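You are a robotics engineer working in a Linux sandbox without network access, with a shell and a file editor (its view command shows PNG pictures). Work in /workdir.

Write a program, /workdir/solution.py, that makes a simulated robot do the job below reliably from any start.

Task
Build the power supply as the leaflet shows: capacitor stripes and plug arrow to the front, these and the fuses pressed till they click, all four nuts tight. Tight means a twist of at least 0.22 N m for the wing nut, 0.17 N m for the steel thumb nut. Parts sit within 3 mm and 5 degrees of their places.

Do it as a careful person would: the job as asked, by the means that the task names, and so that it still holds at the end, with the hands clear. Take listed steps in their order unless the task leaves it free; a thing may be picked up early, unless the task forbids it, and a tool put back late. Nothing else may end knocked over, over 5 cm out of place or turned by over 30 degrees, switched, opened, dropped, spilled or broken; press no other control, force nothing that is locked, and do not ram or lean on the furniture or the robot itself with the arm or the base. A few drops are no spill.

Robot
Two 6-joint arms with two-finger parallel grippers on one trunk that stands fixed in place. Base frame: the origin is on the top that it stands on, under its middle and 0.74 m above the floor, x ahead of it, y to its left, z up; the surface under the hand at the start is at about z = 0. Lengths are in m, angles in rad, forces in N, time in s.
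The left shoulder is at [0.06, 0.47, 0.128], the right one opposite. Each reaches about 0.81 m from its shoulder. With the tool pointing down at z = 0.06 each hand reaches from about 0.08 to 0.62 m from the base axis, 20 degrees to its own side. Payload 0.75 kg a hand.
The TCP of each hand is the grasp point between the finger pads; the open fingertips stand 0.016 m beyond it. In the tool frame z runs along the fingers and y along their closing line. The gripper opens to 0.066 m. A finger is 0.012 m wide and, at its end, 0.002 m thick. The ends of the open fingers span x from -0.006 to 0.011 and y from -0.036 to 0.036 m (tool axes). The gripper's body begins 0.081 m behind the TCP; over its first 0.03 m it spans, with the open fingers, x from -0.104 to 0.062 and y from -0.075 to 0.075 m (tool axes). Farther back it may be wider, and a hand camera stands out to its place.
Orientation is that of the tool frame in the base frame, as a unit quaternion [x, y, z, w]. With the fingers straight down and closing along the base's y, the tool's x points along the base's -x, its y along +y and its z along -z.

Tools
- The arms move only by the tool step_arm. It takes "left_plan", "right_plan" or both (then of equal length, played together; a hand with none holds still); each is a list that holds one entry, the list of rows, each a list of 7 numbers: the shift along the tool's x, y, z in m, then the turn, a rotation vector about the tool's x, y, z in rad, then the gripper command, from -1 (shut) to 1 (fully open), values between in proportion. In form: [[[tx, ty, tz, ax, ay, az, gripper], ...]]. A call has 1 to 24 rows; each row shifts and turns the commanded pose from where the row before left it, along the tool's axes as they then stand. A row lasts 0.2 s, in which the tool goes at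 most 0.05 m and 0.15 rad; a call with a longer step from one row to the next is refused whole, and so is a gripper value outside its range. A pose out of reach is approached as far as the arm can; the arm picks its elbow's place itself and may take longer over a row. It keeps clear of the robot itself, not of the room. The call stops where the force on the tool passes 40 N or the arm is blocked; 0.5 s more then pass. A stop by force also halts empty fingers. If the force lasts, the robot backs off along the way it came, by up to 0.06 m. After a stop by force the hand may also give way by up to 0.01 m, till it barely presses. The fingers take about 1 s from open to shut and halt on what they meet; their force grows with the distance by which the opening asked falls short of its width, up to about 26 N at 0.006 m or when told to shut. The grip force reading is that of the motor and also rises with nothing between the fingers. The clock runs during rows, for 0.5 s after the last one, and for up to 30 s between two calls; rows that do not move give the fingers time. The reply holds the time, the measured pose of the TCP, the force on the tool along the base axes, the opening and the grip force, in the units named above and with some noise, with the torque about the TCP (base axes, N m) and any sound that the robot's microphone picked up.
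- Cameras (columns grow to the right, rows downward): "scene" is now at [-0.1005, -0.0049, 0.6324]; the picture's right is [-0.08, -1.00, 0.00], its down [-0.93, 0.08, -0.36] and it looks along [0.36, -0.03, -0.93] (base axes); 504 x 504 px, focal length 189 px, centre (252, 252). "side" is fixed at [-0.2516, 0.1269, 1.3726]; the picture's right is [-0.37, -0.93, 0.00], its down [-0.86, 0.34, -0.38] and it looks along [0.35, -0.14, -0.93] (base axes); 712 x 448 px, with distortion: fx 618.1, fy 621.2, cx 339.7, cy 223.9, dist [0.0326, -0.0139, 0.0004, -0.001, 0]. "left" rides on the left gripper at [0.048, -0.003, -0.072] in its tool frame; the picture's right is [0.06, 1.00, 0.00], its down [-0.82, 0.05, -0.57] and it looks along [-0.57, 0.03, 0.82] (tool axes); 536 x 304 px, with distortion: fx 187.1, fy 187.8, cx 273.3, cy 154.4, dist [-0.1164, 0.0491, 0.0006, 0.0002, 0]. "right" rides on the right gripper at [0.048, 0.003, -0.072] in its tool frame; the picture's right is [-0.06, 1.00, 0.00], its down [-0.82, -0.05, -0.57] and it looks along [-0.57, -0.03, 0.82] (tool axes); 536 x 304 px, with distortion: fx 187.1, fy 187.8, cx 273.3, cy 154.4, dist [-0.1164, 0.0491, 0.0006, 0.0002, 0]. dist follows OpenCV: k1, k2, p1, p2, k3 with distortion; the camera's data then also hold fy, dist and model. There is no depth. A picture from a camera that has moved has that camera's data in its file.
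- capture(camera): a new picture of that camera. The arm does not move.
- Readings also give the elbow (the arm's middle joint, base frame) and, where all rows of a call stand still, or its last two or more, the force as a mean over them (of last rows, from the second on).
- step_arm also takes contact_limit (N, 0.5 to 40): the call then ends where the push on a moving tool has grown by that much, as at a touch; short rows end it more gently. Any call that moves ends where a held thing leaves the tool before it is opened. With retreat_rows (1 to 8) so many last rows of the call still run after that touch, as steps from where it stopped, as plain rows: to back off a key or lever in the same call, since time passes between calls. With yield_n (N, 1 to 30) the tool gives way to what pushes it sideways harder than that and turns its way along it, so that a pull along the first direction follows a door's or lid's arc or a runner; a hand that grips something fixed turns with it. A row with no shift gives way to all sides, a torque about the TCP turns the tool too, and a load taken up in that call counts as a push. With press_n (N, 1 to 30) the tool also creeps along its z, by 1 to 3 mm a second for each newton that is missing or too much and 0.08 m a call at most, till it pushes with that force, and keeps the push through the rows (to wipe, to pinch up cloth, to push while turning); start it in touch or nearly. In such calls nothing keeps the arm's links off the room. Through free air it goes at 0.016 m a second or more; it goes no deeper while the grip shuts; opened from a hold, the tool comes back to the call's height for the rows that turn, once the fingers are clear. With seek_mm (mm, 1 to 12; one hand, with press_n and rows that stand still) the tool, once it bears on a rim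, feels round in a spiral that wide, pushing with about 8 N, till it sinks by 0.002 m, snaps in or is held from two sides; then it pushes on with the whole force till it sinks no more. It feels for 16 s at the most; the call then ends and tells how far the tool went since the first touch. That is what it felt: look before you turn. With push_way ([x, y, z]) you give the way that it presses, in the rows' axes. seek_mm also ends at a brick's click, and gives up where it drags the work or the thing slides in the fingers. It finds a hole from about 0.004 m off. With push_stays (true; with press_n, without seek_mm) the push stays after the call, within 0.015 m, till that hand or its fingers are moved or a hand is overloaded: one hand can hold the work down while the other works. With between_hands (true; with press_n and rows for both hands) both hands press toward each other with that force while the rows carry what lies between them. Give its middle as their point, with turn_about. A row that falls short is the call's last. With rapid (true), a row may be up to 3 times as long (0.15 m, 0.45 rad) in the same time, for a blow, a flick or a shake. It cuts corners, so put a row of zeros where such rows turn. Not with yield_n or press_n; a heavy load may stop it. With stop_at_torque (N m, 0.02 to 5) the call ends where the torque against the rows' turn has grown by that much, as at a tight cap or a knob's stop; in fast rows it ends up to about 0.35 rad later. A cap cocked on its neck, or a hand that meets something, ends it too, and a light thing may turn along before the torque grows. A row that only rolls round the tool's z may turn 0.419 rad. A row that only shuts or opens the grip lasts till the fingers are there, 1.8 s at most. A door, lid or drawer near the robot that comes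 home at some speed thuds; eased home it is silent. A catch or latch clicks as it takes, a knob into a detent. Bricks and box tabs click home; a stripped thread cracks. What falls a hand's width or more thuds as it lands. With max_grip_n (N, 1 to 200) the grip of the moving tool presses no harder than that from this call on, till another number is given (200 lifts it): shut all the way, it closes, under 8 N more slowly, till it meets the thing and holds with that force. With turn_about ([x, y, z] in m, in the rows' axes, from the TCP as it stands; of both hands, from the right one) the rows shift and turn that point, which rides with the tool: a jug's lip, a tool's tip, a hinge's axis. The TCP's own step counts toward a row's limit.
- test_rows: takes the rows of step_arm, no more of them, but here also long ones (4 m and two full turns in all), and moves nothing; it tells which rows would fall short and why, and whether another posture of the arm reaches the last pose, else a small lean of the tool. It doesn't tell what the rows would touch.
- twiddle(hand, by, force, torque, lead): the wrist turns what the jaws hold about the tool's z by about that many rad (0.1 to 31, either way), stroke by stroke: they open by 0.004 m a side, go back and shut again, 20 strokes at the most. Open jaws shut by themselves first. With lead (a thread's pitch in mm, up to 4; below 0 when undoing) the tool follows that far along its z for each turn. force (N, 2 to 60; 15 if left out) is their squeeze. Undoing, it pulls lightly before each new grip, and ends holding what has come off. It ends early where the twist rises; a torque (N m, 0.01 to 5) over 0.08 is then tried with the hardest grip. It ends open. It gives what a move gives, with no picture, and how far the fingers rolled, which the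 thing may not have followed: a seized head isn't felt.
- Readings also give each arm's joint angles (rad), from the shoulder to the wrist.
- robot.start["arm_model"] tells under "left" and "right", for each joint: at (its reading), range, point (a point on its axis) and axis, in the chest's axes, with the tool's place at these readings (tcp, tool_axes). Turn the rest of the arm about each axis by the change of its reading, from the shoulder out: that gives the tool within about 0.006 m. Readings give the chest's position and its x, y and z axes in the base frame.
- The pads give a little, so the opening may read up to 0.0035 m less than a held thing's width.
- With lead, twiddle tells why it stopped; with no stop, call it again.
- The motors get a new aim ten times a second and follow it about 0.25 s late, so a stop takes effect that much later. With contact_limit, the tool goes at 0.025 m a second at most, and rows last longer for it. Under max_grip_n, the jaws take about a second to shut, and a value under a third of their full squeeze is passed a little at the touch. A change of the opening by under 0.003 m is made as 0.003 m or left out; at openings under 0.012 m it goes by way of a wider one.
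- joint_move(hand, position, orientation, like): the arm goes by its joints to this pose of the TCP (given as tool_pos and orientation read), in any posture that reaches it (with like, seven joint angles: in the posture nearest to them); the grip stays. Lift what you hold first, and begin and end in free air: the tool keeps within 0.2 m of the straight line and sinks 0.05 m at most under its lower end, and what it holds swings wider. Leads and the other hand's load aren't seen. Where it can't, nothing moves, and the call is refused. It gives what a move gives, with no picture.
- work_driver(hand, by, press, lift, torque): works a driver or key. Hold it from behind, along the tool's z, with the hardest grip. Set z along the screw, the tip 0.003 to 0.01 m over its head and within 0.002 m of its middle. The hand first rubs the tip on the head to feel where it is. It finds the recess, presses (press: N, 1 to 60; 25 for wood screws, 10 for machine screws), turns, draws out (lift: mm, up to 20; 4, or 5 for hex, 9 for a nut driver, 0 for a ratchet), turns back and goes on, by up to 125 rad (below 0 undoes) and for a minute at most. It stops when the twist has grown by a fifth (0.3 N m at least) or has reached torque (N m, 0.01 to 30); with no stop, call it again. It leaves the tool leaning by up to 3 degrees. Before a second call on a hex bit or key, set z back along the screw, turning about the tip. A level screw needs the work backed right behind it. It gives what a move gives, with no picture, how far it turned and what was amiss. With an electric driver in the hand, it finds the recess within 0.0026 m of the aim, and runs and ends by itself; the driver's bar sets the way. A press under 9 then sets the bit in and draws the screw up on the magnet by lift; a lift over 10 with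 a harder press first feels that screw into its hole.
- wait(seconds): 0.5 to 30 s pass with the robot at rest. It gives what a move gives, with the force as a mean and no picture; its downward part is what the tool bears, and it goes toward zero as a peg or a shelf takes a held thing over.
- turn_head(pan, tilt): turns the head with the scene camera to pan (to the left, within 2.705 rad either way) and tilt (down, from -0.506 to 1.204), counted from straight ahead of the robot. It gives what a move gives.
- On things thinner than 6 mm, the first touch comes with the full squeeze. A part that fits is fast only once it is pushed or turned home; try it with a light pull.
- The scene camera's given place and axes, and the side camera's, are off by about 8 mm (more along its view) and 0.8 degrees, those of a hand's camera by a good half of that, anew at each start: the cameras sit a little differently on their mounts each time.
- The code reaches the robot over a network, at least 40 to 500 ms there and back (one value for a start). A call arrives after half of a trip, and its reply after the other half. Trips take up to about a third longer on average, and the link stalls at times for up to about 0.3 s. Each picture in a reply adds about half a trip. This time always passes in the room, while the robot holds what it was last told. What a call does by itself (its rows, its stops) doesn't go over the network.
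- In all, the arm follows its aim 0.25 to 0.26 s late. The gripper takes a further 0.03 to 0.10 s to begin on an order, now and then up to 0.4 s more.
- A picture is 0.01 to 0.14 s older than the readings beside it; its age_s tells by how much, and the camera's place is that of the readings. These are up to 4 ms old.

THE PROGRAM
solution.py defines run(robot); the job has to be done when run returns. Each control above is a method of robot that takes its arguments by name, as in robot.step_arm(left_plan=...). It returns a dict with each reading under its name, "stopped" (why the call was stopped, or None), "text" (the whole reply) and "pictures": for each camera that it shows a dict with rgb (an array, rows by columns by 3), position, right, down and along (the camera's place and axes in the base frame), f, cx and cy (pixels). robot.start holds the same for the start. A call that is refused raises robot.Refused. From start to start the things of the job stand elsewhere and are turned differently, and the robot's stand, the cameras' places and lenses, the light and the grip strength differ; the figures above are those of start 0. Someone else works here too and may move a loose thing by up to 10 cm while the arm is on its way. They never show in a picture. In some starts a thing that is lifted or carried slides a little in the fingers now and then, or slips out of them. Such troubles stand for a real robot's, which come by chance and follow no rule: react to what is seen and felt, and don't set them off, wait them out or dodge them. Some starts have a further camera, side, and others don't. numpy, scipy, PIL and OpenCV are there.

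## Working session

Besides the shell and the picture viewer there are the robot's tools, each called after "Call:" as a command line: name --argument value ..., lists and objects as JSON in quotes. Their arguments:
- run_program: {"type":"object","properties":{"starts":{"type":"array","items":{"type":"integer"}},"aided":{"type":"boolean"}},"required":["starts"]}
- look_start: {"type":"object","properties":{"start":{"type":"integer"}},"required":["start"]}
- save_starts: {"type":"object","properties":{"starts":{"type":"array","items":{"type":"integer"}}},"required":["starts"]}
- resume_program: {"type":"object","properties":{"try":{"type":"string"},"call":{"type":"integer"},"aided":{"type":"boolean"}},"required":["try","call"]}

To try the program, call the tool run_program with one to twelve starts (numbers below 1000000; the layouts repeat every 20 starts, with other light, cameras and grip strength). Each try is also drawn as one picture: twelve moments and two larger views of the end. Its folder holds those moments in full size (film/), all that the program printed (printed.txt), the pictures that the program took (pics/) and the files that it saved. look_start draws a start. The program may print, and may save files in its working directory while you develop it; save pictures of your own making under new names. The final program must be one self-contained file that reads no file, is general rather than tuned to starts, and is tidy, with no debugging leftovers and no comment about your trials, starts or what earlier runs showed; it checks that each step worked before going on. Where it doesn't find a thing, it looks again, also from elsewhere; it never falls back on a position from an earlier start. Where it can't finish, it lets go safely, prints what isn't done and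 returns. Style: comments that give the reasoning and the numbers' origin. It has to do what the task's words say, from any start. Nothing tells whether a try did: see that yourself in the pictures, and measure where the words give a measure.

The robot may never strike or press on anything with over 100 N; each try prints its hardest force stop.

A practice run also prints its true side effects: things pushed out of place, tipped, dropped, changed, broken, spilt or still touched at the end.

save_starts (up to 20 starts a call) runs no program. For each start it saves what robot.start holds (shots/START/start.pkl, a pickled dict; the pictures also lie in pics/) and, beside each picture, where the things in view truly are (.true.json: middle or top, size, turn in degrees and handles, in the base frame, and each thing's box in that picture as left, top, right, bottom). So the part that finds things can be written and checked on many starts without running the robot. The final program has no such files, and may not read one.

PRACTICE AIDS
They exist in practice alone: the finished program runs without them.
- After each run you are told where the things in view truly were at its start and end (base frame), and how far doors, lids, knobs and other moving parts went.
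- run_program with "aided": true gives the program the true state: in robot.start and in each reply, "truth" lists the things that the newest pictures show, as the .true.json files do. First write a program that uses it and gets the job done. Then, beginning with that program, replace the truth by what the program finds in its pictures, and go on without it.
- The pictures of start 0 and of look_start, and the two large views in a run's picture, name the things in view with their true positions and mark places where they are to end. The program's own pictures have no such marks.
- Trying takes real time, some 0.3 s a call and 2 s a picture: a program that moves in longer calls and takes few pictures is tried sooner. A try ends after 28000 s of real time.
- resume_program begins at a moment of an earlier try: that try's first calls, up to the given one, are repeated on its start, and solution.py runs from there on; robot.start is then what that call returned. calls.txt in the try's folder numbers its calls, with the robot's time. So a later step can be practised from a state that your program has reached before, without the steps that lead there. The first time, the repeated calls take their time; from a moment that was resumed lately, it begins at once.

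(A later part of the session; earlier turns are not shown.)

```bash
cd /workdir && cat src/f_world.py src/g_bench.py
```

```text
# ---------------------------------------------------------------------------------------------
# What is known of the bench: one Kalman filter over both arms' errors and all things' poses.
# ---------------------------------------------------------------------------------------------
class Thing:
    def __init__(self, kind, slot):
        self.kind, self.slot = kind, slot
        self.pose = None  # in the base frame, or in the tool's frame while an arm holds it; None if lost
        self.holder = None
        self.mounted = False
        self.last_place = None  # of a lost thing

    def where(self, joints=None):
        return self.holder.tool(joints) @ self.pose if self.holder else self.pose

    def lose(self):
        self.last_place = self.where()[:3, 3]
        self.pose, self.holder, self.mounted = None, None, False


def spread(level, height, lean, swing):
    """Standard deviations of a thing's pose: along x and y, along z, about x and y, about z."""
    return np.array([level, level, height, lean, lean, swing]) + 1e-6


class Sight:
    """How a thing's edges fit a picture."""

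    def __init__(self, step, information, agreeing, expected):
        self.step, self.information = step, information  # the pose's correction, and how well it is known
        self.agreeing, self.expected = agreeing, expected  # numbers of edge points
        self.share = agreeing / max(expected, 1)


class World:
    JITTER = slice(0, 6)  # what the joints differ by from their readings in one picture
    JITTER_SPREAD = np.array([0.4, 0.4, 0.4, 0.8, 0.8, 1.0]) / 1000
    NOISE = 0.35  # px, of one edge point
    BIAS = 0.25  # px, common to a whole curve: blur and glare make light things look larger
    LEAST = spread(0.08, 0.08, 0.002, 0.001)  # no picture is trusted farther than this

    def __init__(self, arms):
        self.arms, self.things = arms, []
        self.cov = np.zeros((6, 6))
        for arm in arms:
            arm.slot = self._grow(18)
            self.reset(arm.slot, ERROR_SPREAD)

    def _grow(self, size):
        self.cov = np.pad(self.cov, (0, size))
        return slice(len(self.cov) - size, len(self.cov))

    def reset(self, slot, deviations):
        self.cov[slot], self.cov[:, slot] = 0, 0
        self.cov[slot, slot] = np.diag(np.square(deviations))

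    def doubt(self, owner, deviations):
        self.cov[owner.slot, owner.slot] += np.diag(np.square(deviations))

    def jolt(self, deviations):
        """Allows for a slide of the chassis with all that is mounted, and for a little play between these."""
        slope, chassis = np.zeros((len(self.cov), 6)), self.things[0]
        for thing in [chassis, *(thing for thing in self.things if thing.mounted)]:
            together = np.eye(6)
            together[:3, 3:] = np.cross(np.eye(3), thing.pose[:3, 3] - chassis.pose[:3, 3]).T
            slope[thing.slot] = np.kron(np.eye(2), thing.pose[:3, :3].T) @ together * deviations
            self.doubt(thing, deviations / 4)
        self.cov += slope @ slope.T

    def add(self, kind):
        self.things.append(Thing(kind, self._grow(6)))
        return self.things[-1]

    def put(self, thing, frame, deviations, holder=None):
        thing.pose, thing.holder = frame, holder
        self.reset(thing.slot, deviations)

    def camera(self, view):
        return view.arm.tool(view.joints) @ view.arm.mount() if view.arm else view.told

    @staticmethod
    def solids_of(kind, frame):
        """Per solid: the matrix from the base frame into its own, its half sizes, whether it is round."""
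        into = np.tile(inverse(frame), (len(kind.solids), 1, 1))
        into[:, :3, 3] -= kind.solids[:, :3]
        return into, kind.solids[:, 3:6], kind.solids[:, 6] > 0

    def solids(self, without=()):
        things = [thing for thing in self.things if thing.pose is not None and thing not in without]
        return [np.concatenate(column) for column in zip(*(self.solids_of(t.kind, t.where()) for t in things))]

    @staticmethod
    def hidden(points, eye, solids):
        """Which points have a solid between them and the eye. Solids shrink so as not to hide their own edges."""
        into, half, is_round = solids
        half = np.maximum(half - 0.3, 0.05)[:, None]
        start = points @ into[:, :3, :3].transpose(0, 2, 1) + into[:, None, :3, 3]
        ray = (into[:, :3, :3] @ eye + into[:, :3, 3])[:, None] - start + 1e-9
        ends = np.stack([(-half - start) / ray, (half - start) / ray])
        enter, leave = ends.min(0).max(-1), ends.max(0).min(-1)
        flat_start, flat_ray = start[..., :2], ray[..., :2]
        nearest = np.clip(-dot(flat_start, flat_ray) / dot(flat_ray, flat_ray), np.maximum(enter, 0), leave)
        within = length(flat_start + nearest[..., None] * flat_ray) < half[..., 0]
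        return ((enter < leave) & (leave > 0) & (enter < 1) & (within | ~is_round[:, None])).any(0)

    def clearance(self, points, without=()):
        """The least distance from any of the points to any thing."""
        into, half, is_round = self.solids(without=without)
        local = abs(points @ into[:, :3, :3].transpose(0, 2, 1) + into[:, None, :3, 3])
        beyond = local - half[:, None]
        beyond[is_round, :, 0] = length(local[is_round, :, :2]) - half[is_round, :1]
        beyond[is_round, :, 1] = -99
        return (length(np.maximum(beyond, 0)) + np.minimum(beyond.max(-1), 0)).min()

    def _slope(self, view, thing):
        """How a thing seems to shift and turn along its own axes, per change of each unknown."""
        frame = thing.where(view.joints)
        seeming = -np.kron(np.eye(2), frame[:3, :3].T) @ view.arm.error_jacobian(view.joints, frame[:3, 3])
        if thing.holder:  # it rides with the tool, so only the camera's mount counts
            seeming[:, :6], seeming[:, 12:] = 0, 0
        slope = np.zeros((6, len(self.cov)))
        slope[:, self.JITTER], slope[:, view.arm.slot], slope[:, thing.slot] = seeming[:, :6], seeming, np.eye(6)
        return slope

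    def _edges(self, view, kind, relative, keep):
        """The pixels of the edge points in view, their normals, and how a change of pose moves them along these."""
        point, outward, counts = kind.seen_from(inverse(relative)[:3, 3])
        seen = carry(relative, point)
        pixels = view.pixels(seen)
        keep = keep & counts & view.shows(seen, pixels)
        point, seen, pixels = point[keep], seen[keep], pixels[keep]
        flow = (view.pixels(seen[:, None] + 0.01 * relative[:3, :3].T) - pixels[:, None]) * 100
        normals = unit(np.einsum("na,nak->nk", kind.edges[keep, 3:6], flow))[:, ::-1] * (1, -1)
        normals *= np.sign(np.einsum("na,nak,nk->n", outward[keep], flow, normals))[:, None]
        gain = np.einsum("nak,nk->na", flow, normals)
        return keep, pixels, normals, np.c_[gain, np.cross(point, gain)]

    def _snap(self, view, kind, relative, open_to_view, stiffness, step, reach):
        """Pulls a shape's edges onto the picture's, from coarse to fine."""
        while True:
            keep, pixels, normals, slope = self._edges(view, kind, nudged(relative, step), open_to_view)
            if len(pixels) < 8:
                return None
            offsets, found = view.edge_offsets(pixels, normals, kind.edges[keep, 9:12], reach)
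            goal = offsets + slope @ step
            member = kind.edges[keep, 13] == np.arange(kind.curves)[:, None]
            for scale in (reach / 1.5, reach / 2.5, reach / 3):  # strays count less and less
                noise = max(self.NOISE, reach / 6)
                weight = found / (1 + ((goal - slope @ step) / scale) ** 2) ** 2 / noise ** 2
                weighted = slope.T * weight
                weighted -= (weighted @ member.T / (member @ weight + self.BIAS ** -2)) @ (member * weight)
                step = np.linalg.solve(weighted @ slope + stiffness, weighted @ goal)
            if reach <= 2:
                return Sight(step, weighted @ slope, (found & (abs(goal - slope @ step) < 0.8)).sum(), len(goal))
            reach = max(2, round(reach * 0.6))

    def sight(self, view, kind, frame, prior, solids):
        """The best fit of a shape near a pose with that covariance; None if too little of it is in view."""
        camera = self.camera(view)
        relative = inverse(camera) @ frame
        points = carry(frame, kind.seen_from(inverse(relative)[:3, 3])[0])
        rays = camera[:3, 3] - points
        # Farther off or flatter, neighbouring edges blur into each other.
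        near = (length(rays) < 200 + 2.5 * kind.radius) & (rays[:, 2] > 0.4 * length(rays))
        keep = self._edges(view, kind, relative, near)[0]
        if keep.sum() < 8:
            return None
        open_to_view = near & ~self.hidden(points, camera[:3, 3], solids)
        slope = self._edges(view, kind, relative, open_to_view)[3]
        if len(slope) < 8:
            return None
        blur = np.sqrt(dot(slope @ prior, slope).max())  # px
        reach = int(np.clip(1.5 + 2.5 * blur, 3, 3 + kind.radius / 12))
        # Where the doubt is wider than edges can be told apart, many first guesses compete.
        count = int(min(6 * (blur / reach) ** 2, 50))
        guesses = np.random.default_rng(0).multivariate_normal(np.zeros(6), prior, count)
        stiffness = np.linalg.inv(prior)
        sights = [self._snap(view, kind, relative, open_to_view, stiffness, guess, reach)
                  for guess in [np.zeros(6), *guesses]]
        return max(filter(None, sights), key=lambda s: s.agreeing - s.step @ stiffness @ s.step / 4, default=None)

    def measure(self, view, thing, solids=None):
        """Learns from one thing in a picture. True if it is where expected, False if not, None if out of view."""
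        slope = self._slope(view, thing)
        prior = slope @ self.cov @ slope.T + np.diag(self.LEAST ** 2)
        sight = self.sight(view, thing.kind, thing.where(view.joints), prior, solids or self.solids())
        TRACE('sight', self, view, thing, sight, prior)
        if sight is None:
            return None
        stiffness = np.linalg.inv(prior)
        if sight.share < 0.5 or sight.agreeing < 8 or sight.step @ stiffness @ sight.step > 30:
            return False
        gain = self.cov @ slope.T @ stiffness
        self.cov -= gain @ (prior - np.linalg.inv(sight.information + stiffness)) @ gain.T
        self._correct(gain @ sight.step, view)
        return True

    def _correct(self, change, view):
        view.joints = view.joints + change[self.JITTER]
        for arm in self.arms:
            arm.errors += change[arm.slot]
        for thing in self.things:
            if thing.pose is not None:
                thing.pose = nudged(thing.pose, change[thing.slot])

    def observe(self, view):
        """Learns from all things in a hand's picture, the best known first; tells the outcome for each."""
        view.locate()
        self.reset(self.JITTER, self.JITTER_SPREAD)
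        solids = self.solids()
        self.doubt(view.arm, ERROR_SPREAD / 500)  # the errors change a little with the posture
        # The cues of the other kinds hold against the blue tray only, not against the chassis.
        plain = (BOARD, TRANSFORMER, CAPACITOR, PLUG, FUSE)
        return {thing: self.measure(view, thing, solids) for thing in self.things
                if thing.pose is not None and not thing.holder and (thing.kind in plain or not thing.mounted)}

    def matches(self, view, thing, frames):
        """How strongly a thing's edges show at each of these poses: near 0 by chance, 0.2 to 0.7 if it is there."""
        kind, camera, others, scores = thing.kind, self.camera(view), self.solids([thing]), []
        near = length((others[0] @ frames[0][:, 3])[:, :3]) < 50 + length(others[1])
        for frame in frames:
            relative = inverse(camera) @ frame
            solids = [np.concatenate([a[near], b]) for a, b in zip(others, self.solids_of(kind, frame))]
            points = carry(frame, kind.seen_from(inverse(relative)[:3, 3])[0])
            _, pixels, normals, _ = self._edges(view, kind, relative, ~self.hidden(points, camera[:3, 3], solids))
            scores.append(view.edge_strengths(pixels, normals).sum() / (len(pixels) + 4) if len(pixels) else 0)
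        return np.array(scores)

    def plan_view(self, views, xs, ys, height):
        """The log colours of a level grid, blended from the pictures that see it best, and where any does."""
        grid = np.stack([*np.meshgrid(xs, ys, indexing="ij"), np.full((len(xs), len(ys)), height)], -1)
        total, weights = 0, 0
        for view in views:
            camera = self.camera(view)
            seen = carry(inverse(camera), grid).astype(np.float32)
            pixels = view.pixels(seen)
            distance = length(seen)
            weight = view.shows(seen, pixels) * ((camera[2, 3] - height) / distance) ** 6 * (200 / distance) ** 4
            weight *= 1 - 0.98 * view.blackness(pixels)
            total, weights = total + np.log(view.colours(pixels) + 12) * weight[..., None], weights + weight
        return (total / (weights[..., None] + 1e-12)).astype(np.float32), weights > 1e-5

    def candidates(self, views, kind, area, height, count, least=0.35):
        """(score, pose) of the best matches of a kind's marks in a convex area, with its origin at that height."""
        cell = 1.0 if kind.radius < 20 else 2.0
        span = np.arange(-int((kind.radius + 14) / cell), int((kind.radius + 14) / cell) + 1) * cell
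        xs, ys = (np.arange(low + span[0], high + span[-1], cell) for low, high in zip(area.min(0), area.max(0)))
        colours, covered = self.plan_view(views, xs, ys, height + kind.face)
        layers = [colours @ mark[0].astype(np.float32) for mark in kind.marks]
        x, y = np.meshgrid(span, span, indexing="ij")
        best, best_angle = np.full(covered.shape, -9.0), np.zeros(covered.shape)
        turns = int(kind.period / min(0.2, 8 / kind.radius)) + 1
        for angle in (np.arange(turns) - turns // 2) * kind.period / turns:
            u, v = x * np.cos(angle) + y * np.sin(angle), y * np.cos(angle) - x * np.sin(angle)
            shares = []
            for layer, (_, high, low, contrast) in zip(layers, kind.marks):
                kernel = high(u, v) / high(u, v).sum() - low(u, v) / low(u, v).sum()
                shares.append(cv2.filter2D(layer, -1, (kernel / contrast).astype(np.float32)))
            score = 0.8 * np.min(shares, 0) + 0.2 * np.mean(shares, 0)  # every mark has to be there
            best_angle[score > best] = angle
            best = np.maximum(best, score)
        allowed = np.zeros(covered.shape, np.uint8)
        cv2.fillConvexPoly(allowed, np.round((area - (xs[0], ys[0])) / cell)[:, ::-1].astype(np.int32), 1)
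        allowed &= cv2.erode(covered.astype(np.uint8), np.ones((len(span) // 2,) * 2))
        best[allowed == 0] = -9
        found = []
        while len(found) < count and best.max() > least:
            i, j = np.unravel_index(best.argmax(), best.shape)
            found.append((best[i, j], pose((xs[i], ys[j], height), turn(Z * best_angle[i, j]))))
            best[np.hypot(xs[:, None] - xs[i], ys - ys[j]) < kind.radius + 3] = -9
        return found

    def contrasts(self, view, kind, frames, widths):
        """Per pose, about how many edge points show their cue between so far inside and so far outside."""
        relative = inverse(self.camera(view)) @ frames
        points, outward, counts = kind.seen_from(np.linalg.inv(relative)[:, None, :3, 3])
        fall = 0
        for sign in (1, -1):
            beside = points - sign * widths * outward
            seen = beside @ relative[:, :3, :3].transpose(0, 2, 1) + relative[:, None, :3, 3]
            pixels = view.pixels(seen)
            counts = counts & view.shows(seen, pixels)
            fall = fall + sign * dot(np.log(view.colours(pixels) + 12), kind.edges[:, 9:12])
        return dot(counts, np.tanh(2 * fall))

    def tumbled(self, views, kind, frame):
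        """The pose near a rough one, at any height and tilt, that suits all the pictures together.

        Of many random steps the best few survive, and the steps shrink round by round. Some are
        quarter turns, since an outline may look the same after these.
        """
        random, frames = np.random.default_rng(0), [frame]
        for size in np.geomspace(kind.radius / 5, 0.25, 20):
            steps = random.normal(size=(120, 6)) * np.repeat([size, 1.5 * size / kind.radius], 3)
            steps *= random.uniform(0.2, 1, (120, 1))
            steps[:12, 5] += np.arange(12) * np.pi / 2
            frames = np.array([*frames, *(nudged(frames[random.integers(len(frames))], step) for step in steps)])
            widths = 0.6 + random.uniform(0, 2 * size, (len(kind.edges), 1))
            frames = frames[np.argsort(-sum(self.contrasts(view, kind, frames, widths) for view in views))[:6]]
        return frames[0]


# ---------------------------------------------------------------------------------------------
# Finding things.
# ---------------------------------------------------------------------------------------------
# Where each hand looks first: the way from the chassis to the tray's end on its side, and from the
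# tray's middle to its back (both 0..1), the TCP's height, the turn toward the chassis and the lean.
# Turns and leans differ widely, since only that tells the errors of the joints from each other.
SURVEY = [(0.15, 0.0, 170, 0.0, 0.0), (0.15, -0.3, 130, -0.6, 0.15), (0.2, 0.3, 120, 0.8, -0.2),
          (0.35, 0.0, 150, 1.5, 0.3), (0.5, 0.5, 120, 0.0, -0.3), (0.5, 0.0, 100, -0.8, 0.0),
          (0.5, -0.55, 100, 0.3, -0.1), (0.8, -0.55, 100, 1.3, 0.0), (0.8, 0.5, 130, 0.6, -0.25),
          (0.8, -0.1, 150, -0.2, 0.1), (0.88, -0.65, 110, 0.0, 0.0)]
SURVEY_VIEWS = len(SURVEY)
CLEAR_SIGHT = np.array([-0.2, 0.0, 0.98])  # in the tool's frame: the middle of the view beside the fingers
CAMERA_PLACE = np.array([48.0, 0.0, -72.0])
JUST_FOUND = spread(2.0, 0.3, 0.002, 0.15)
TUMBLED = spread(2.0, 2.0, 0.08, 0.08)
BETWEEN_VIEWS = spread(0.4, 0.2, 0.002, 0.01)


class Bench:
    """The robot, and what it sees on the tray."""

    def __init__(self, robot):
        self.robot = robot
        self.arms = [Arm(robot, "left"), Arm(robot, "right")]
        self.world = World(self.arms)
        self.chassis = self.world.add(CHASSIS)
        self.tray = None  # its four corners
        self.decoys = []

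    def find_tray(self):
        """The tray is the largest blue patch in the head's picture, and the chassis lies on it."""
        xs, ys = np.arange(60, 700, 3.0), np.arange(-700, 700, 3.0)
        picture = self.robot.start["pictures"]["scene"]
        for pan, tilt in ((0.0, 1.1), (0.4, 0.9), (-0.4, 0.9), (0.0, 1.1)):
            views = [View(picture)]
            colours, covered = self.world.plan_view(views, xs, ys, FLOOR + 5)
            blue = covered & (colours @ WARM < -0.3) & (colours @ (Z - Y) > 0.13)
            blue = cv2.morphologyEx(blue.astype(np.uint8), cv2.MORPH_CLOSE, np.ones((9, 9)))
            outlines = cv2.findContours(blue, cv2.RETR_EXTERNAL, cv2.CHAIN_APPROX_SIMPLE)[0]
            if outlines:
                corners = cv2.boxPoints(cv2.minAreaRect(max(outlines, key=cv2.contourArea)))
                self.tray = corners[:, ::-1] * 3.0 + (xs[0], ys[0])
                for _, frame in self.world.candidates(views, CHASSIS, self.tray, FLOOR + CHASSIS.rests[0], 1):
                    return frame
            self.robot.turn_head(pan=pan, tilt=tilt)
            picture = self.robot.capture(camera="scene")["pictures"]["scene"]
        raise Failed("the tray with the chassis was not found")

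    def view_from(self, arm, point, height, yaw, lean=0.0):
        """Brings a hand's camera over a point of the tray. Gives its picture in a list, empty if out of reach."""
        axes = turn(Z * yaw) @ turn(-Y * lean) @ DOWN
        eye, ray = axes @ CAMERA_PLACE + Z * height, axes @ CLEAR_SIGHT
        hit = eye + ray * (FLOOR - eye[2]) / ray[2]
        target = pose((*(point[:2] - hit[:2]), height), axes)
        try:
            path = arm.path([target], 40)
        except Failed:
            return []
        arm.follow(path, rest=1)
        return [arm.look()]

    def survey(self):
        """Looks over the tray with both hands, which finds the parts and the arms' errors together."""
        world, frame = self.world, self.find_tray()
        extent = carry(inverse(frame), np.c_[self.tray, np.zeros(4)])
        left, right = self.arms
        ends = {left: extent[:, 1].max(), right: extent[:, 1].min()}
        self.parking = {arm: pose(carry(frame, (-20, 0.85 * end, 170)), DOWN) for arm, end in ends.items()}
        left.move(self.parking[left])
        views = []
        for arm in (right, left):
            for out, back, height, yaw, lean in SURVEY:
                point = carry(frame, (back * extent[:, 0].max(), out * ends[arm], 0))
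                views += self.view_from(arm, point, height, heading(frame) - np.sign(ends[arm]) * yaw, lean)
        self.chassis.pose = frame
        # The errors are too large for one linear step, so the pictures are gone through again and
        # again, each time from the result before: by the chassis alone, with the big parts, with all.
        for kinds in ([], [], LOOSE_KINDS[:6], LOOSE_KINDS[6:]):
            for kind in kinds:
                things = [world.add(kind) for _ in range(kind.count)]
                self.search(things, views, self.upright_guesses(views, kind, self.tray))
            world.reset(self.chassis.slot, spread(12, 0, 0, 0.04))
            for arm in self.arms:
                world.reset(arm.slot, ERROR_SPREAD)
            for thing in world.things[1:]:
                world.reset(thing.slot, JUST_FOUND)
            confirmed = [view.arm for view in views if world.observe(view)[self.chassis]]
            TRACE('pass', self, views, confirmed)
            if min(confirmed.count(arm) for arm in self.arms) < 3:
                raise Failed("the hands' cameras did not make out the chassis")

    def fit(self, views, kind, frame, deviations=JUST_FOUND):
        """Fits one pose to the nearest pictures in turn. Gives it with the share of its edge points that agree."""
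        world, cov, counts = self.world, np.diag(deviations ** 2), []
        others = world.solids()
        for view in sorted(views, key=lambda view: length(world.camera(view)[:3, 3] - frame[:3, 3])):
            prior = cov + np.diag(BETWEEN_VIEWS ** 2)
            solids = [np.concatenate(pair) for pair in zip(others, world.solids_of(kind, frame))]
            sight = world.sight(view, kind, frame, prior, solids) if len(counts) < 5 else None
            if sight:
                stiffness = np.linalg.inv(prior)
                fits = sight.share > 0.4 and sight.step @ stiffness @ sight.step < 16
                counts.append((sight.agreeing * fits, sight.expected))
                if fits:
                    frame, cov = nudged(frame, sight.step), np.linalg.inv(sight.information + stiffness)
        return frame, np.divide(*np.sum([(0, 5), *counts], 0))

    def upright_guesses(self, views, kind, area):
        """(bonus, pose, its deviations) where a kind's marks show on a holder or the floor, and no known thing is."""
        column = np.arange(-6, 30, 3)[:, None] * Z
        for rest in kind.rests:
            yield from [(0.3 * min(score, 1) + 0.1 * (rest == kind.rests[0]), frame, JUST_FOUND)
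                        for score, frame in self.world.candidates(views, kind, area, FLOOR + rest, kind.count + 14)
                        if self.world.clearance(frame[:3, 3] + column) > 2][:kind.count + 5]

    def tumbled_guesses(self, views, kind, area):
        """The same for a thing that has fallen, and may lie aslant on top of others."""
        def is_free(frame):
            return self.world.clearance(carry(frame, kind.solids[-1:, :3])) > 0.7

        rough = [entry for height in np.arange(0, CAPACITOR.top, 3 + kind.radius / 12)
                 for entry in self.world.candidates(views, kind, area, FLOOR + height, 6, 0.15) if is_free(entry[1])]
        places = []
        for score, frame in sorted(rough, key=lambda entry: -entry[0]):
            if len(places) < 4 and all(length(frame[:2, 3] - place) > 6 + kind.radius / 4 for place in places):
                places.append(frame[:2, 3])
                frame = self.world.tumbled(views, kind, frame)
                if is_free(frame):
                    yield 0.3 * min(score, 1) - 0.1, frame, TUMBLED

    def search(self, things, views, guesses):
        """Gives lost things of one kind the guesses at which their edges fit best."""
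        kind, found = things[0].kind, []
        for bonus, frame, deviations in guesses:
            if kind is CAPACITOR:  # its stripe is a notch in a thin rim, told only from the exact middle
                middle = self.fit(views, kind, frame, deviations)[0][:3, 3]
                frame = [*self.world.candidates(views, kind, middle[None, :2], middle[2], 1), (0, frame)][0][1]
            frame, share = self.fit(views, kind, frame, deviations)
            TRACE('candidate', kind, bonus, share, frame)
            # With height and tilt free, edges that belong to other things can make up two thirds.
            least = max(0.45 + 0.1 * self.misses(frame), 0.68 * (deviations is TUMBLED))
            if share > least and frame[2, 3] > FLOOR - 2:
                found.append((share + bonus - 0.2 * self.misses(frame), frame, deviations))
        for thing in things:
            if found:
                self.world.put(thing, *max(found, key=lambda entry: entry[0])[1:])
                found = [entry for entry in found if length(entry[1][:2, 3] - thing.pose[:2, 3]) > kind.radius]

    def misses(self, frame):
        """How often a thing has seemed to be at this place and wasn't."""
        return sum(length(frame[:3, 3] - place) < 5 for place in self.decoys)
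```

```bash
cd /workdir && cat src/h_hands.py
```

```text
# ---------------------------------------------------------------------------------------------
# Taking and carrying.
# ---------------------------------------------------------------------------------------------
JUST_PLACED = spread(0.6, 0.5, 0.01, 0.03)
JOLT = spread(0.3, 0.0, 0.0, 0.002)  # the chassis has some play in its corner brackets
ON_TARGET = np.array([1.4, 2.2, 2.0])  # how far open fingers may be off, along the tool's axes
# Places along the tool's x: the middles of the pads and of the fingertips, and as near to the
# wrist's axis as the pads still hold a nut.
MID_PAD, MID_TIP, NEAR_AXIS = 1.5, 2.0, 0.7
EMPTY = 1.2  # an opening under this holds nothing: the thinnest parts measure 3 mm, and the pads give 1.3


def hand_points(opening):
    """Points on the fingers, which widen and thicken toward their roots, and under the gripper's body."""
    points = [(x, y, -81) for x in (-100, -50, 0, 60) for y in (-75, 0, 75)]
    for rise in (0, 4, 8, 14, 20, 28, 36, 44, 52, 70):
        for x in np.linspace(-2.5 - 0.38 * rise, 7 + 0.25 * rise, 4):
            for y in np.linspace(0, 2.5 + 0.47 * rise, 3) + opening / 2:
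                points += [(x, y, TIP - rise), (x, -y, TIP - rise)]
    return np.array(points)


def spins(period):
    """The turns about z that leave a thing of this period as it was."""
    return np.arange(0, 2 * np.pi - 0.01, period or np.pi / 12)


def pinch(frame, angle, tips, ahead):
    """The upright tool with its fingertips so high over a frame's origin, which lies so far along the tool's x."""
    return pose(frame[:3, 3], turn(Z * angle)) @ pose((ahead, 0, tips + TIP), DOWN)


class Grip:
    """A way to take a thing: how deep, how far round its axis, and how far leaning about the pads' middle."""

    def __init__(self, kind, tips, spin, lean):
        self.kind, self.tips, self.spin, self.lean = kind, tips, spin, lean
        self.opening = min(kind.width + 14, 66)

    def on(self, frame):
        """The tool's pose on a thing with this pose."""
        # A nut has to turn about the wrist's axis, and a fuse's cradle leaves just room for the fingertips.
        ahead = {WING_NUT: NEAR_AXIS, THUMB_NUT: NEAR_AXIS, FUSE: MID_TIP}.get(self.kind, MID_PAD)
        return spun(frame, self.spin) @ pose((self.tips + 4.5) * Z, turn(self.lean)) @ pinch(pose(), 0, -4.5, ahead)

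    def alike(self, frame):
        """Of the poses in which the thing looks the same as in this one, the one that is square to the tool."""
        return frame if self.kind.period > np.pi else spun(frame, self.spin) @ pose(axes=turn(self.lean * X))


class Hands(Bench):
    """Finds, takes, carries and lets go. One arm works at a time, while the other keeps to its end of the tray."""

    def __init__(self, robot):
        super().__init__(robot)
        self.view, self.seen = None, {}  # its newest picture, and which things this shows where expected
        self.held = None
        self.span = 0.0  # the opening with which the held thing was taken
        self.stands = []  # (kind, pose) of all that was taken from a holder, which stays behind

    def use_arm_at(self, point):
        arm = self.arms[int(carry(inverse(self.chassis.pose), point)[1] < 0)]
        if arm is not self.arm:
            self.park()
            self.arm = arm

    def park(self):
        self.travel(self.parking[self.arm], 66)

    def look(self):
        self.view = self.arm.look()
        self.seen = self.world.observe(self.view)
        TRACE('look', self, self.view, self.seen)

    def height_seen(self, thing, heights, lead=0.06):
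        """By which of these heights a thing has to be raised to fit the newest picture, and how well it then does.

        In doubt it has stayed: another height has to score more by this lead.
        """
        frame = thing.where(self.view.joints)
        scores = self.world.matches(self.view, thing, [raised(frame, height) for height in heights])
        best = np.argmax(scores - lead * np.minimum(abs(heights) / 2, 1))
        TRACE('say', '  height', thing.kind.name, heights[best], scores[best], scores[np.argmin(abs(heights))])
        return heights[best], scores[best]

    def find(self, thing):
        """Looks for a lost thing from several sides: round its last place first, then all over the tray."""
        ends = [self.parking[arm][:3, 3] for arm in sorted(self.arms, key=lambda arm: arm is not self.arm)]
        middle = self.chassis.pose[:3, 3]
        spots = [middle + share * (end - middle) for end in ends for share in (0.6, 1.0)]
        square = np.array([[1, 1], [1, -1], [-1, -1], [-1, 1]])
        for spot in spots if thing.last_place is None else [thing.last_place, *spots]:
            self.use_arm_at(spot)
            self.rise(110)
            self.arm.set_opening(66, wait=False)
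            centre = np.array([np.clip(spot[0], middle[0] - 30, middle[0] + 30), spot[1], 0])
            views = [view for x, y, yaw in ((0, 50, -0.9), (-50, 0, 0), (50, 0, 0), (0, -50, 0.9))
                     for view in self.view_from(self.arm, centre + (x, y, 0), 110, yaw)]
            for view in views:
                self.world.observe(view)
            if views:
                where = views, thing.kind, spot[:2] + 120 * square
                self.search([thing], views, [*self.upright_guesses(*where), *self.tumbled_guesses(*where)])
            TRACE('say', 'FIND', thing.kind.name, spot, thing.pose is not None and (thing.pose[:3, 3], turn_of(thing.pose[:3, :3]) * 57.3))
            if thing.pose is not None:
                return
        raise Failed(f"the {thing.kind.name} was not found")

    def merit(self, tool, opening, without):
        """How good a pose is for the hand: first room for the fingers, then a wrist near its usual roll."""
        try:
            elbow, roll = self.arm.posture(tool)[[2, 5]]
            self.arm.posture(raised(tool, 50))
        except Failed:
            return -np.inf
        if elbow > 2.6:  # from 2.65 on, the robot holds the hand back from its own shoulder
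            return -np.inf
        points = carry(tool, hand_points(opening))
        room = min(self.world.clearance(points, without), 8) - max(FLOOR - 1.5 - points[:, 2].min(), 0)
        return room - abs(heading(tool @ pose(axes=DOWN))) - 20 * max(abs(roll) - 2.6, 0)

    def go(self, *targets, step):
        """Moves through free air. A call that ends short with nothing in the way is taken up again."""
        for _ in range(3):
            if self.arm.move(*targets, step=step):
                return
            if self.arm.reply["stopped"]:
                raise Failed(f"the hand was {self.arm.reply['stopped']}")
        raise Failed("the hand fell short of its goal")

    def rise(self, height):
        tool = self.arm.tool()
        if tool[2, 3] < height - 2:
            self.go(raised(tool, height - tool[2, 3]), step=15)

    def travel(self, target, opening=None):
        """Up, across and down, with hand and load over all that stands between."""
        start, held = self.arm.tool(), [self.held] if self.held else []
        points = np.vstack([hand_points(66), *(carry(t.pose, t.kind.edges[:, :3] * (1, 1, 0)) for t in held)])
        line = np.linspace(start[:3, 3], target[:3, 3], 2 + int(length(target[:2, 3] - start[:2, 3]) / 10))
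        # The tallest loose part may have been moved since it was seen, so the way is never lower than that.
        height = FLOOR + CAPACITOR.top + 12 + points[:, 2].max()
        while height < 150 and min(self.world.clearance(points @ end[:3, :3].T + (x, y, height), held)
                                   for x, y, _ in line for end in (start, target)) < 12:
            height += 8
        self.rise(height)
        if opening:
            self.arm.set_opening(opening, wait=False)
        # The corner is given twice, so that the trailing arm doesn't cut it.
        self.go(*[raised(target, height - target[2, 3])] * (2 if target[2, 3] < height - 1 else 0), target, step=25)

    def approach(self, target):
        """Brings the open fingers down to the pose that a function gives from the newest pictures.

        The joints stick too much for small corrections, so a miss is mended by coming down anew.
        """
        arm, bias = self.arm, np.zeros(3)
        for attempt in range(6):
            miss = (inverse(target()) @ arm.tool())[:3, 3]
            TRACE('say', '  approach', attempt, miss)
            if (abs(miss) < ON_TARGET * (1 + 0.15 * attempt * (attempt > 2))).all():
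                return
            if attempt:
                bias -= np.clip(target()[:3, :3] @ miss / 2, -1, 1)
            goal = pose(bias) @ target()
            self.go(*[backed(goal, 8)] * (2 if miss[2] > -8 else 0), goal, step=4.5)
            self.look()
        raise Failed("the fingers did not get into place")

    def shut(self, kind):
        """Tells whether the fingers then span the kind's width, less what the pads give."""
        self.arm.set_opening(0)
        self.arm.relax()
        self.span = self.arm.opening
        return abs(self.span - (kind.width - 1.3)) < 2.4

    def write_off(self, thing, reason):
        """Notes that a thing has to be looked for anew, and rather somewhere else.

        A mounted one counts as gone only if the fingers have shut on nothing.
        """
        if not thing.mounted or self.arm.opening < EMPTY:
            self.decoys.append(thing.pose[:3, 3])
            thing.lose()
        raise Failed(reason)

    def confirm(self, thing):
        """Makes sure by the newest picture that a loose thing is where it is thought to be.

        In dim light a part that is there may score 0.2, so less is asked where a search has found it again.
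        """
        score = self.world.matches(self.view, thing, [thing.pose])[0]
        TRACE('say', '  confirm', self.seen[thing], score)
        if not (self.seen[thing] or thing.mounted or score > 0.25 - 0.12 * self.misses(thing.pose)):
            self.write_off(thing, f"the {thing.kind.name} is no longer where it was")

    def best_grip(self, thing, goal):
        """The grip that leaves most room for the hand, at the thing's goal too. It leans only where it has to."""
        kind = thing.kind
        on_holder = thing.last_place is None and thing.pose[2, 3] > FLOOR + kind.rests[0] - 2
        tips = kind.tips if on_holder else max(kind.tips, -kind.rests[-1] - 1)  # they just touch what it lies on

        def merit(grip):
            there = [self.merit(grip.on(spun(goal, spin)), kind.width + 6, [thing])
                     for spin in spins(kind.period)] if kind.period else [0]
            return max(there) + self.merit(grip.on(thing.pose), grip.opening, [thing])

        # The pads stay flat on the thing in a lean about their closing line, or about a fuse's own axis.
        ways = (X, Y) if kind is FUSE else (Y,)
        for leans in [[0 * Z], *([size * way, -size * way] for way in ways for size in (0.1, 0.2, 0.3))]:
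            grips = [Grip(kind, tips, spin, lean) for spin in spins(kind.period and np.pi) for lean in leans]
            grip = max(grips, key=merit)
            if merit(grip) > -np.inf:
                TRACE('say', '  grip', grip.spin, grip.lean, merit(grip), self.arm.posture(grip.on(thing.pose))[2])
                return grip
        self.write_off(thing, f"the {kind.name} is out of reach")

    def pick(self, thing, goal):
        self.use_arm_at(thing.pose[:3, 3])
        arm, kind, world = self.arm, thing.kind, self.world
        grip = self.best_grip(thing, goal)
        self.travel(backed(grip.on(thing.pose), kind.top - grip.tips + 20), grip.opening)
        self.look()
        self.confirm(thing)
        self.approach(lambda: grip.on(thing.pose))
        self.confirm(thing)
        if not self.shut(kind):
            self.write_off(thing, f"the fingers missed the {kind.name}")
        if kind is SPACER or len(kind.rests) > 1:
            self.stands.append((kind, thing.pose))

        # The fingers centre what they take, and square it if it has flat sides; a picture tells the rest.
        held = inverse(arm.tool()) @ grip.alike(thing.pose)
        held[1, 3] = 0
        squared = kind in (BOARD, PLUG, FUSE)
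        if squared:
            held = spun(held, wrapped(heading(held), np.pi))
        tilt = max(0.005, *np.sqrt(np.diag(world.cov)[thing.slot][3:5]))
        world.put(thing, held, np.array([0.5, 0.2, 0.1, tilt, tilt, 0.01 if squared else 0.07]), arm)
        self.held, thing.mounted = thing, False
        self.look()
        world.measure(self.view, thing)
        TRACE('say', '  taken', self.span, held[:3, 3], thing.pose[:3, 3])
        arm.push = -3.0 if kind is TRANSFORMER else 0.0  # its weight
        self.go(raised(arm.tool(), 25), step=4)
        self.check_hold()
        world.doubt(thing, spread(0.1, 0.2, 0.004, 0.005))
        world.measure(self.view, thing)
        TRACE('say', '  lifted', arm.opening, thing.pose[:3, 3], turn_of(held[:3, :3].T @ thing.pose[:3, :3]) * 57.3)

    def check_grip(self):
        if abs(self.arm.opening - self.span) > 1.8:
            raise Failed(f"the {self.held.kind.name} slipped")

    def check_hold(self):
        """Makes sure that the thing is still held, and sees how it has slid in the fingers."""
        thing = self.held
        self.check_grip()
        self.look()
        tips = thing.pose[2, 3] - TIP
        overlap = thing.kind.solids[-1, [2, 5]].sum() - tips  # of the fingers with the solid that they span
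        heights = np.arange(max(5, tips // 2), min(1.5 - overlap, -1), -0.5)
        # Thin steel and glass show so faintly in the fingers that by chance a wrong height leads by up to 0.12.
        rise, score = self.height_seen(thing, heights, 0.16 if thing.kind in (WING_NUT, FUSE) else 0.06)
        if score > 0.15 and abs(rise) > 0.7:
            thing.pose = raised(thing.pose, -rise)
        if thing.kind is CAPACITOR:  # it can twist as well, and neither the pads nor its ring square it
            self.world.doubt(thing, spread(0.05, 0.5, 0.002, 0.12))
            self.world.measure(self.view, thing)
            TRACE('say', '  twist', heading(thing.pose) * 57.3, thing.pose[:3, 3])

    def comes_up(self):
        """Tries the held thing with a light pull, about 10 N. If it is fast, the hand comes back down."""
        start = self.arm.tool()
        self.arm.move(raised(start, 6), step=2.5)
        fast = self.arm.tugs()
        TRACE('say', '  pull', self.arm.force[2], self.arm.tool()[2, 3] - start[2, 3])
        if fast:
            self.arm.move(start, step=2.5)
            self.world.jolt(JOLT)
        return not fast

    def let_go(self, frame):
        """Opens by little, since neighbours are near, and backs off upward."""
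        arm, thing = self.arm, self.held
        self.world.put(thing, frame, JUST_PLACED)
        self.held, arm.push = None, 0.0
        arm.set_opening(arm.opening + 8.5)
        self.go(raised(arm.tool(), frame[2, 3] + thing.kind.top + 16 + TIP - arm.tool()[2, 3]), step=6)

    def step_down(self, target, height, end, stride):
        """One step toward a pose, from so high over it to 2.5 mm under the end. False if something is in the way.

        The arm yields 1 mm to some 1.3 to 3 N, so a short step only touches what it meets.
        """
        start, goal = self.arm.tool()[2, 3], max(height - stride, end - 2.5)
        self.arm.move(raised(target, goal), step=stride / 2.4)
        return start - self.arm.tool()[2, 3] > 0.4 * (height - goal) or not self.arm.touches()

    def touch_down(self, target):
        """Down toward a pose till something is met, or to just under it."""
        for _ in range(12):
            height = self.arm.tool()[2, 3] - target[2, 3]
            if height < -1.5 or not self.step_down(target, height, -1.5, 4):
                return

    def free_spot(self):
        """Where the held thing can be laid down: the board on its stand, all else on bare floor near by."""
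        thing, here = self.held, self.held.where()
        if thing.kind is BOARD:
            return next(frame for kind, frame in self.stands if kind is BOARD)
        outline = self.tray.astype(np.float32)

        def merit(spot):
            room = min(cv2.pointPolygonTest(outline, tuple(spot), True) - 10,
                       length(spot - self.arm.points[1, :2]) - 190,  # nearer the shoulder, the elbow is at its end
                       self.world.clearance(np.array([[*spot, FLOOR + 10]]), [thing]),
                       *(length(spot - frame[:2, 3]) - kind.radius for kind, frame in self.stands))
            return min(room - thing.kind.radius, 14) - length(spot - here[:2, 3]) / 50

        side = np.sign(self.parking[self.arm][1, 3] - self.chassis.pose[1, 3])
        spots = carry(self.chassis.pose, [(x, side * y, 0) for x in range(-96, 97, 8) for y in range(140, 380, 8)])
        return pose((*max(spots[:, :2], key=merit), FLOOR + thing.kind.rests[-1]))

    def free_hand(self):
        """After a mishap: lays down what the fingers still hold, and takes them out of the way."""
        arm, thing = self.arm, self.held
        arm.relax(rest=5)  # fingers that have lost their thing take a second to meet
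        TRACE('say', 'free hand', arm.opening)
        if thing and arm.opening > EMPTY:
            if self.comes_up():  # what is stuck is left there, or the chassis would come along
                target = self.free_spot() @ inverse(thing.pose)
                self.go(raised(arm.tool(), 10), step=4)
                self.travel(raised(target, 25))
                self.touch_down(target)
            self.let_go(thing.where())
        else:
            arm.set_opening(arm.opening + 10)
        if thing:
            self.held = None
            thing.lose()
        self.rise(110)
```

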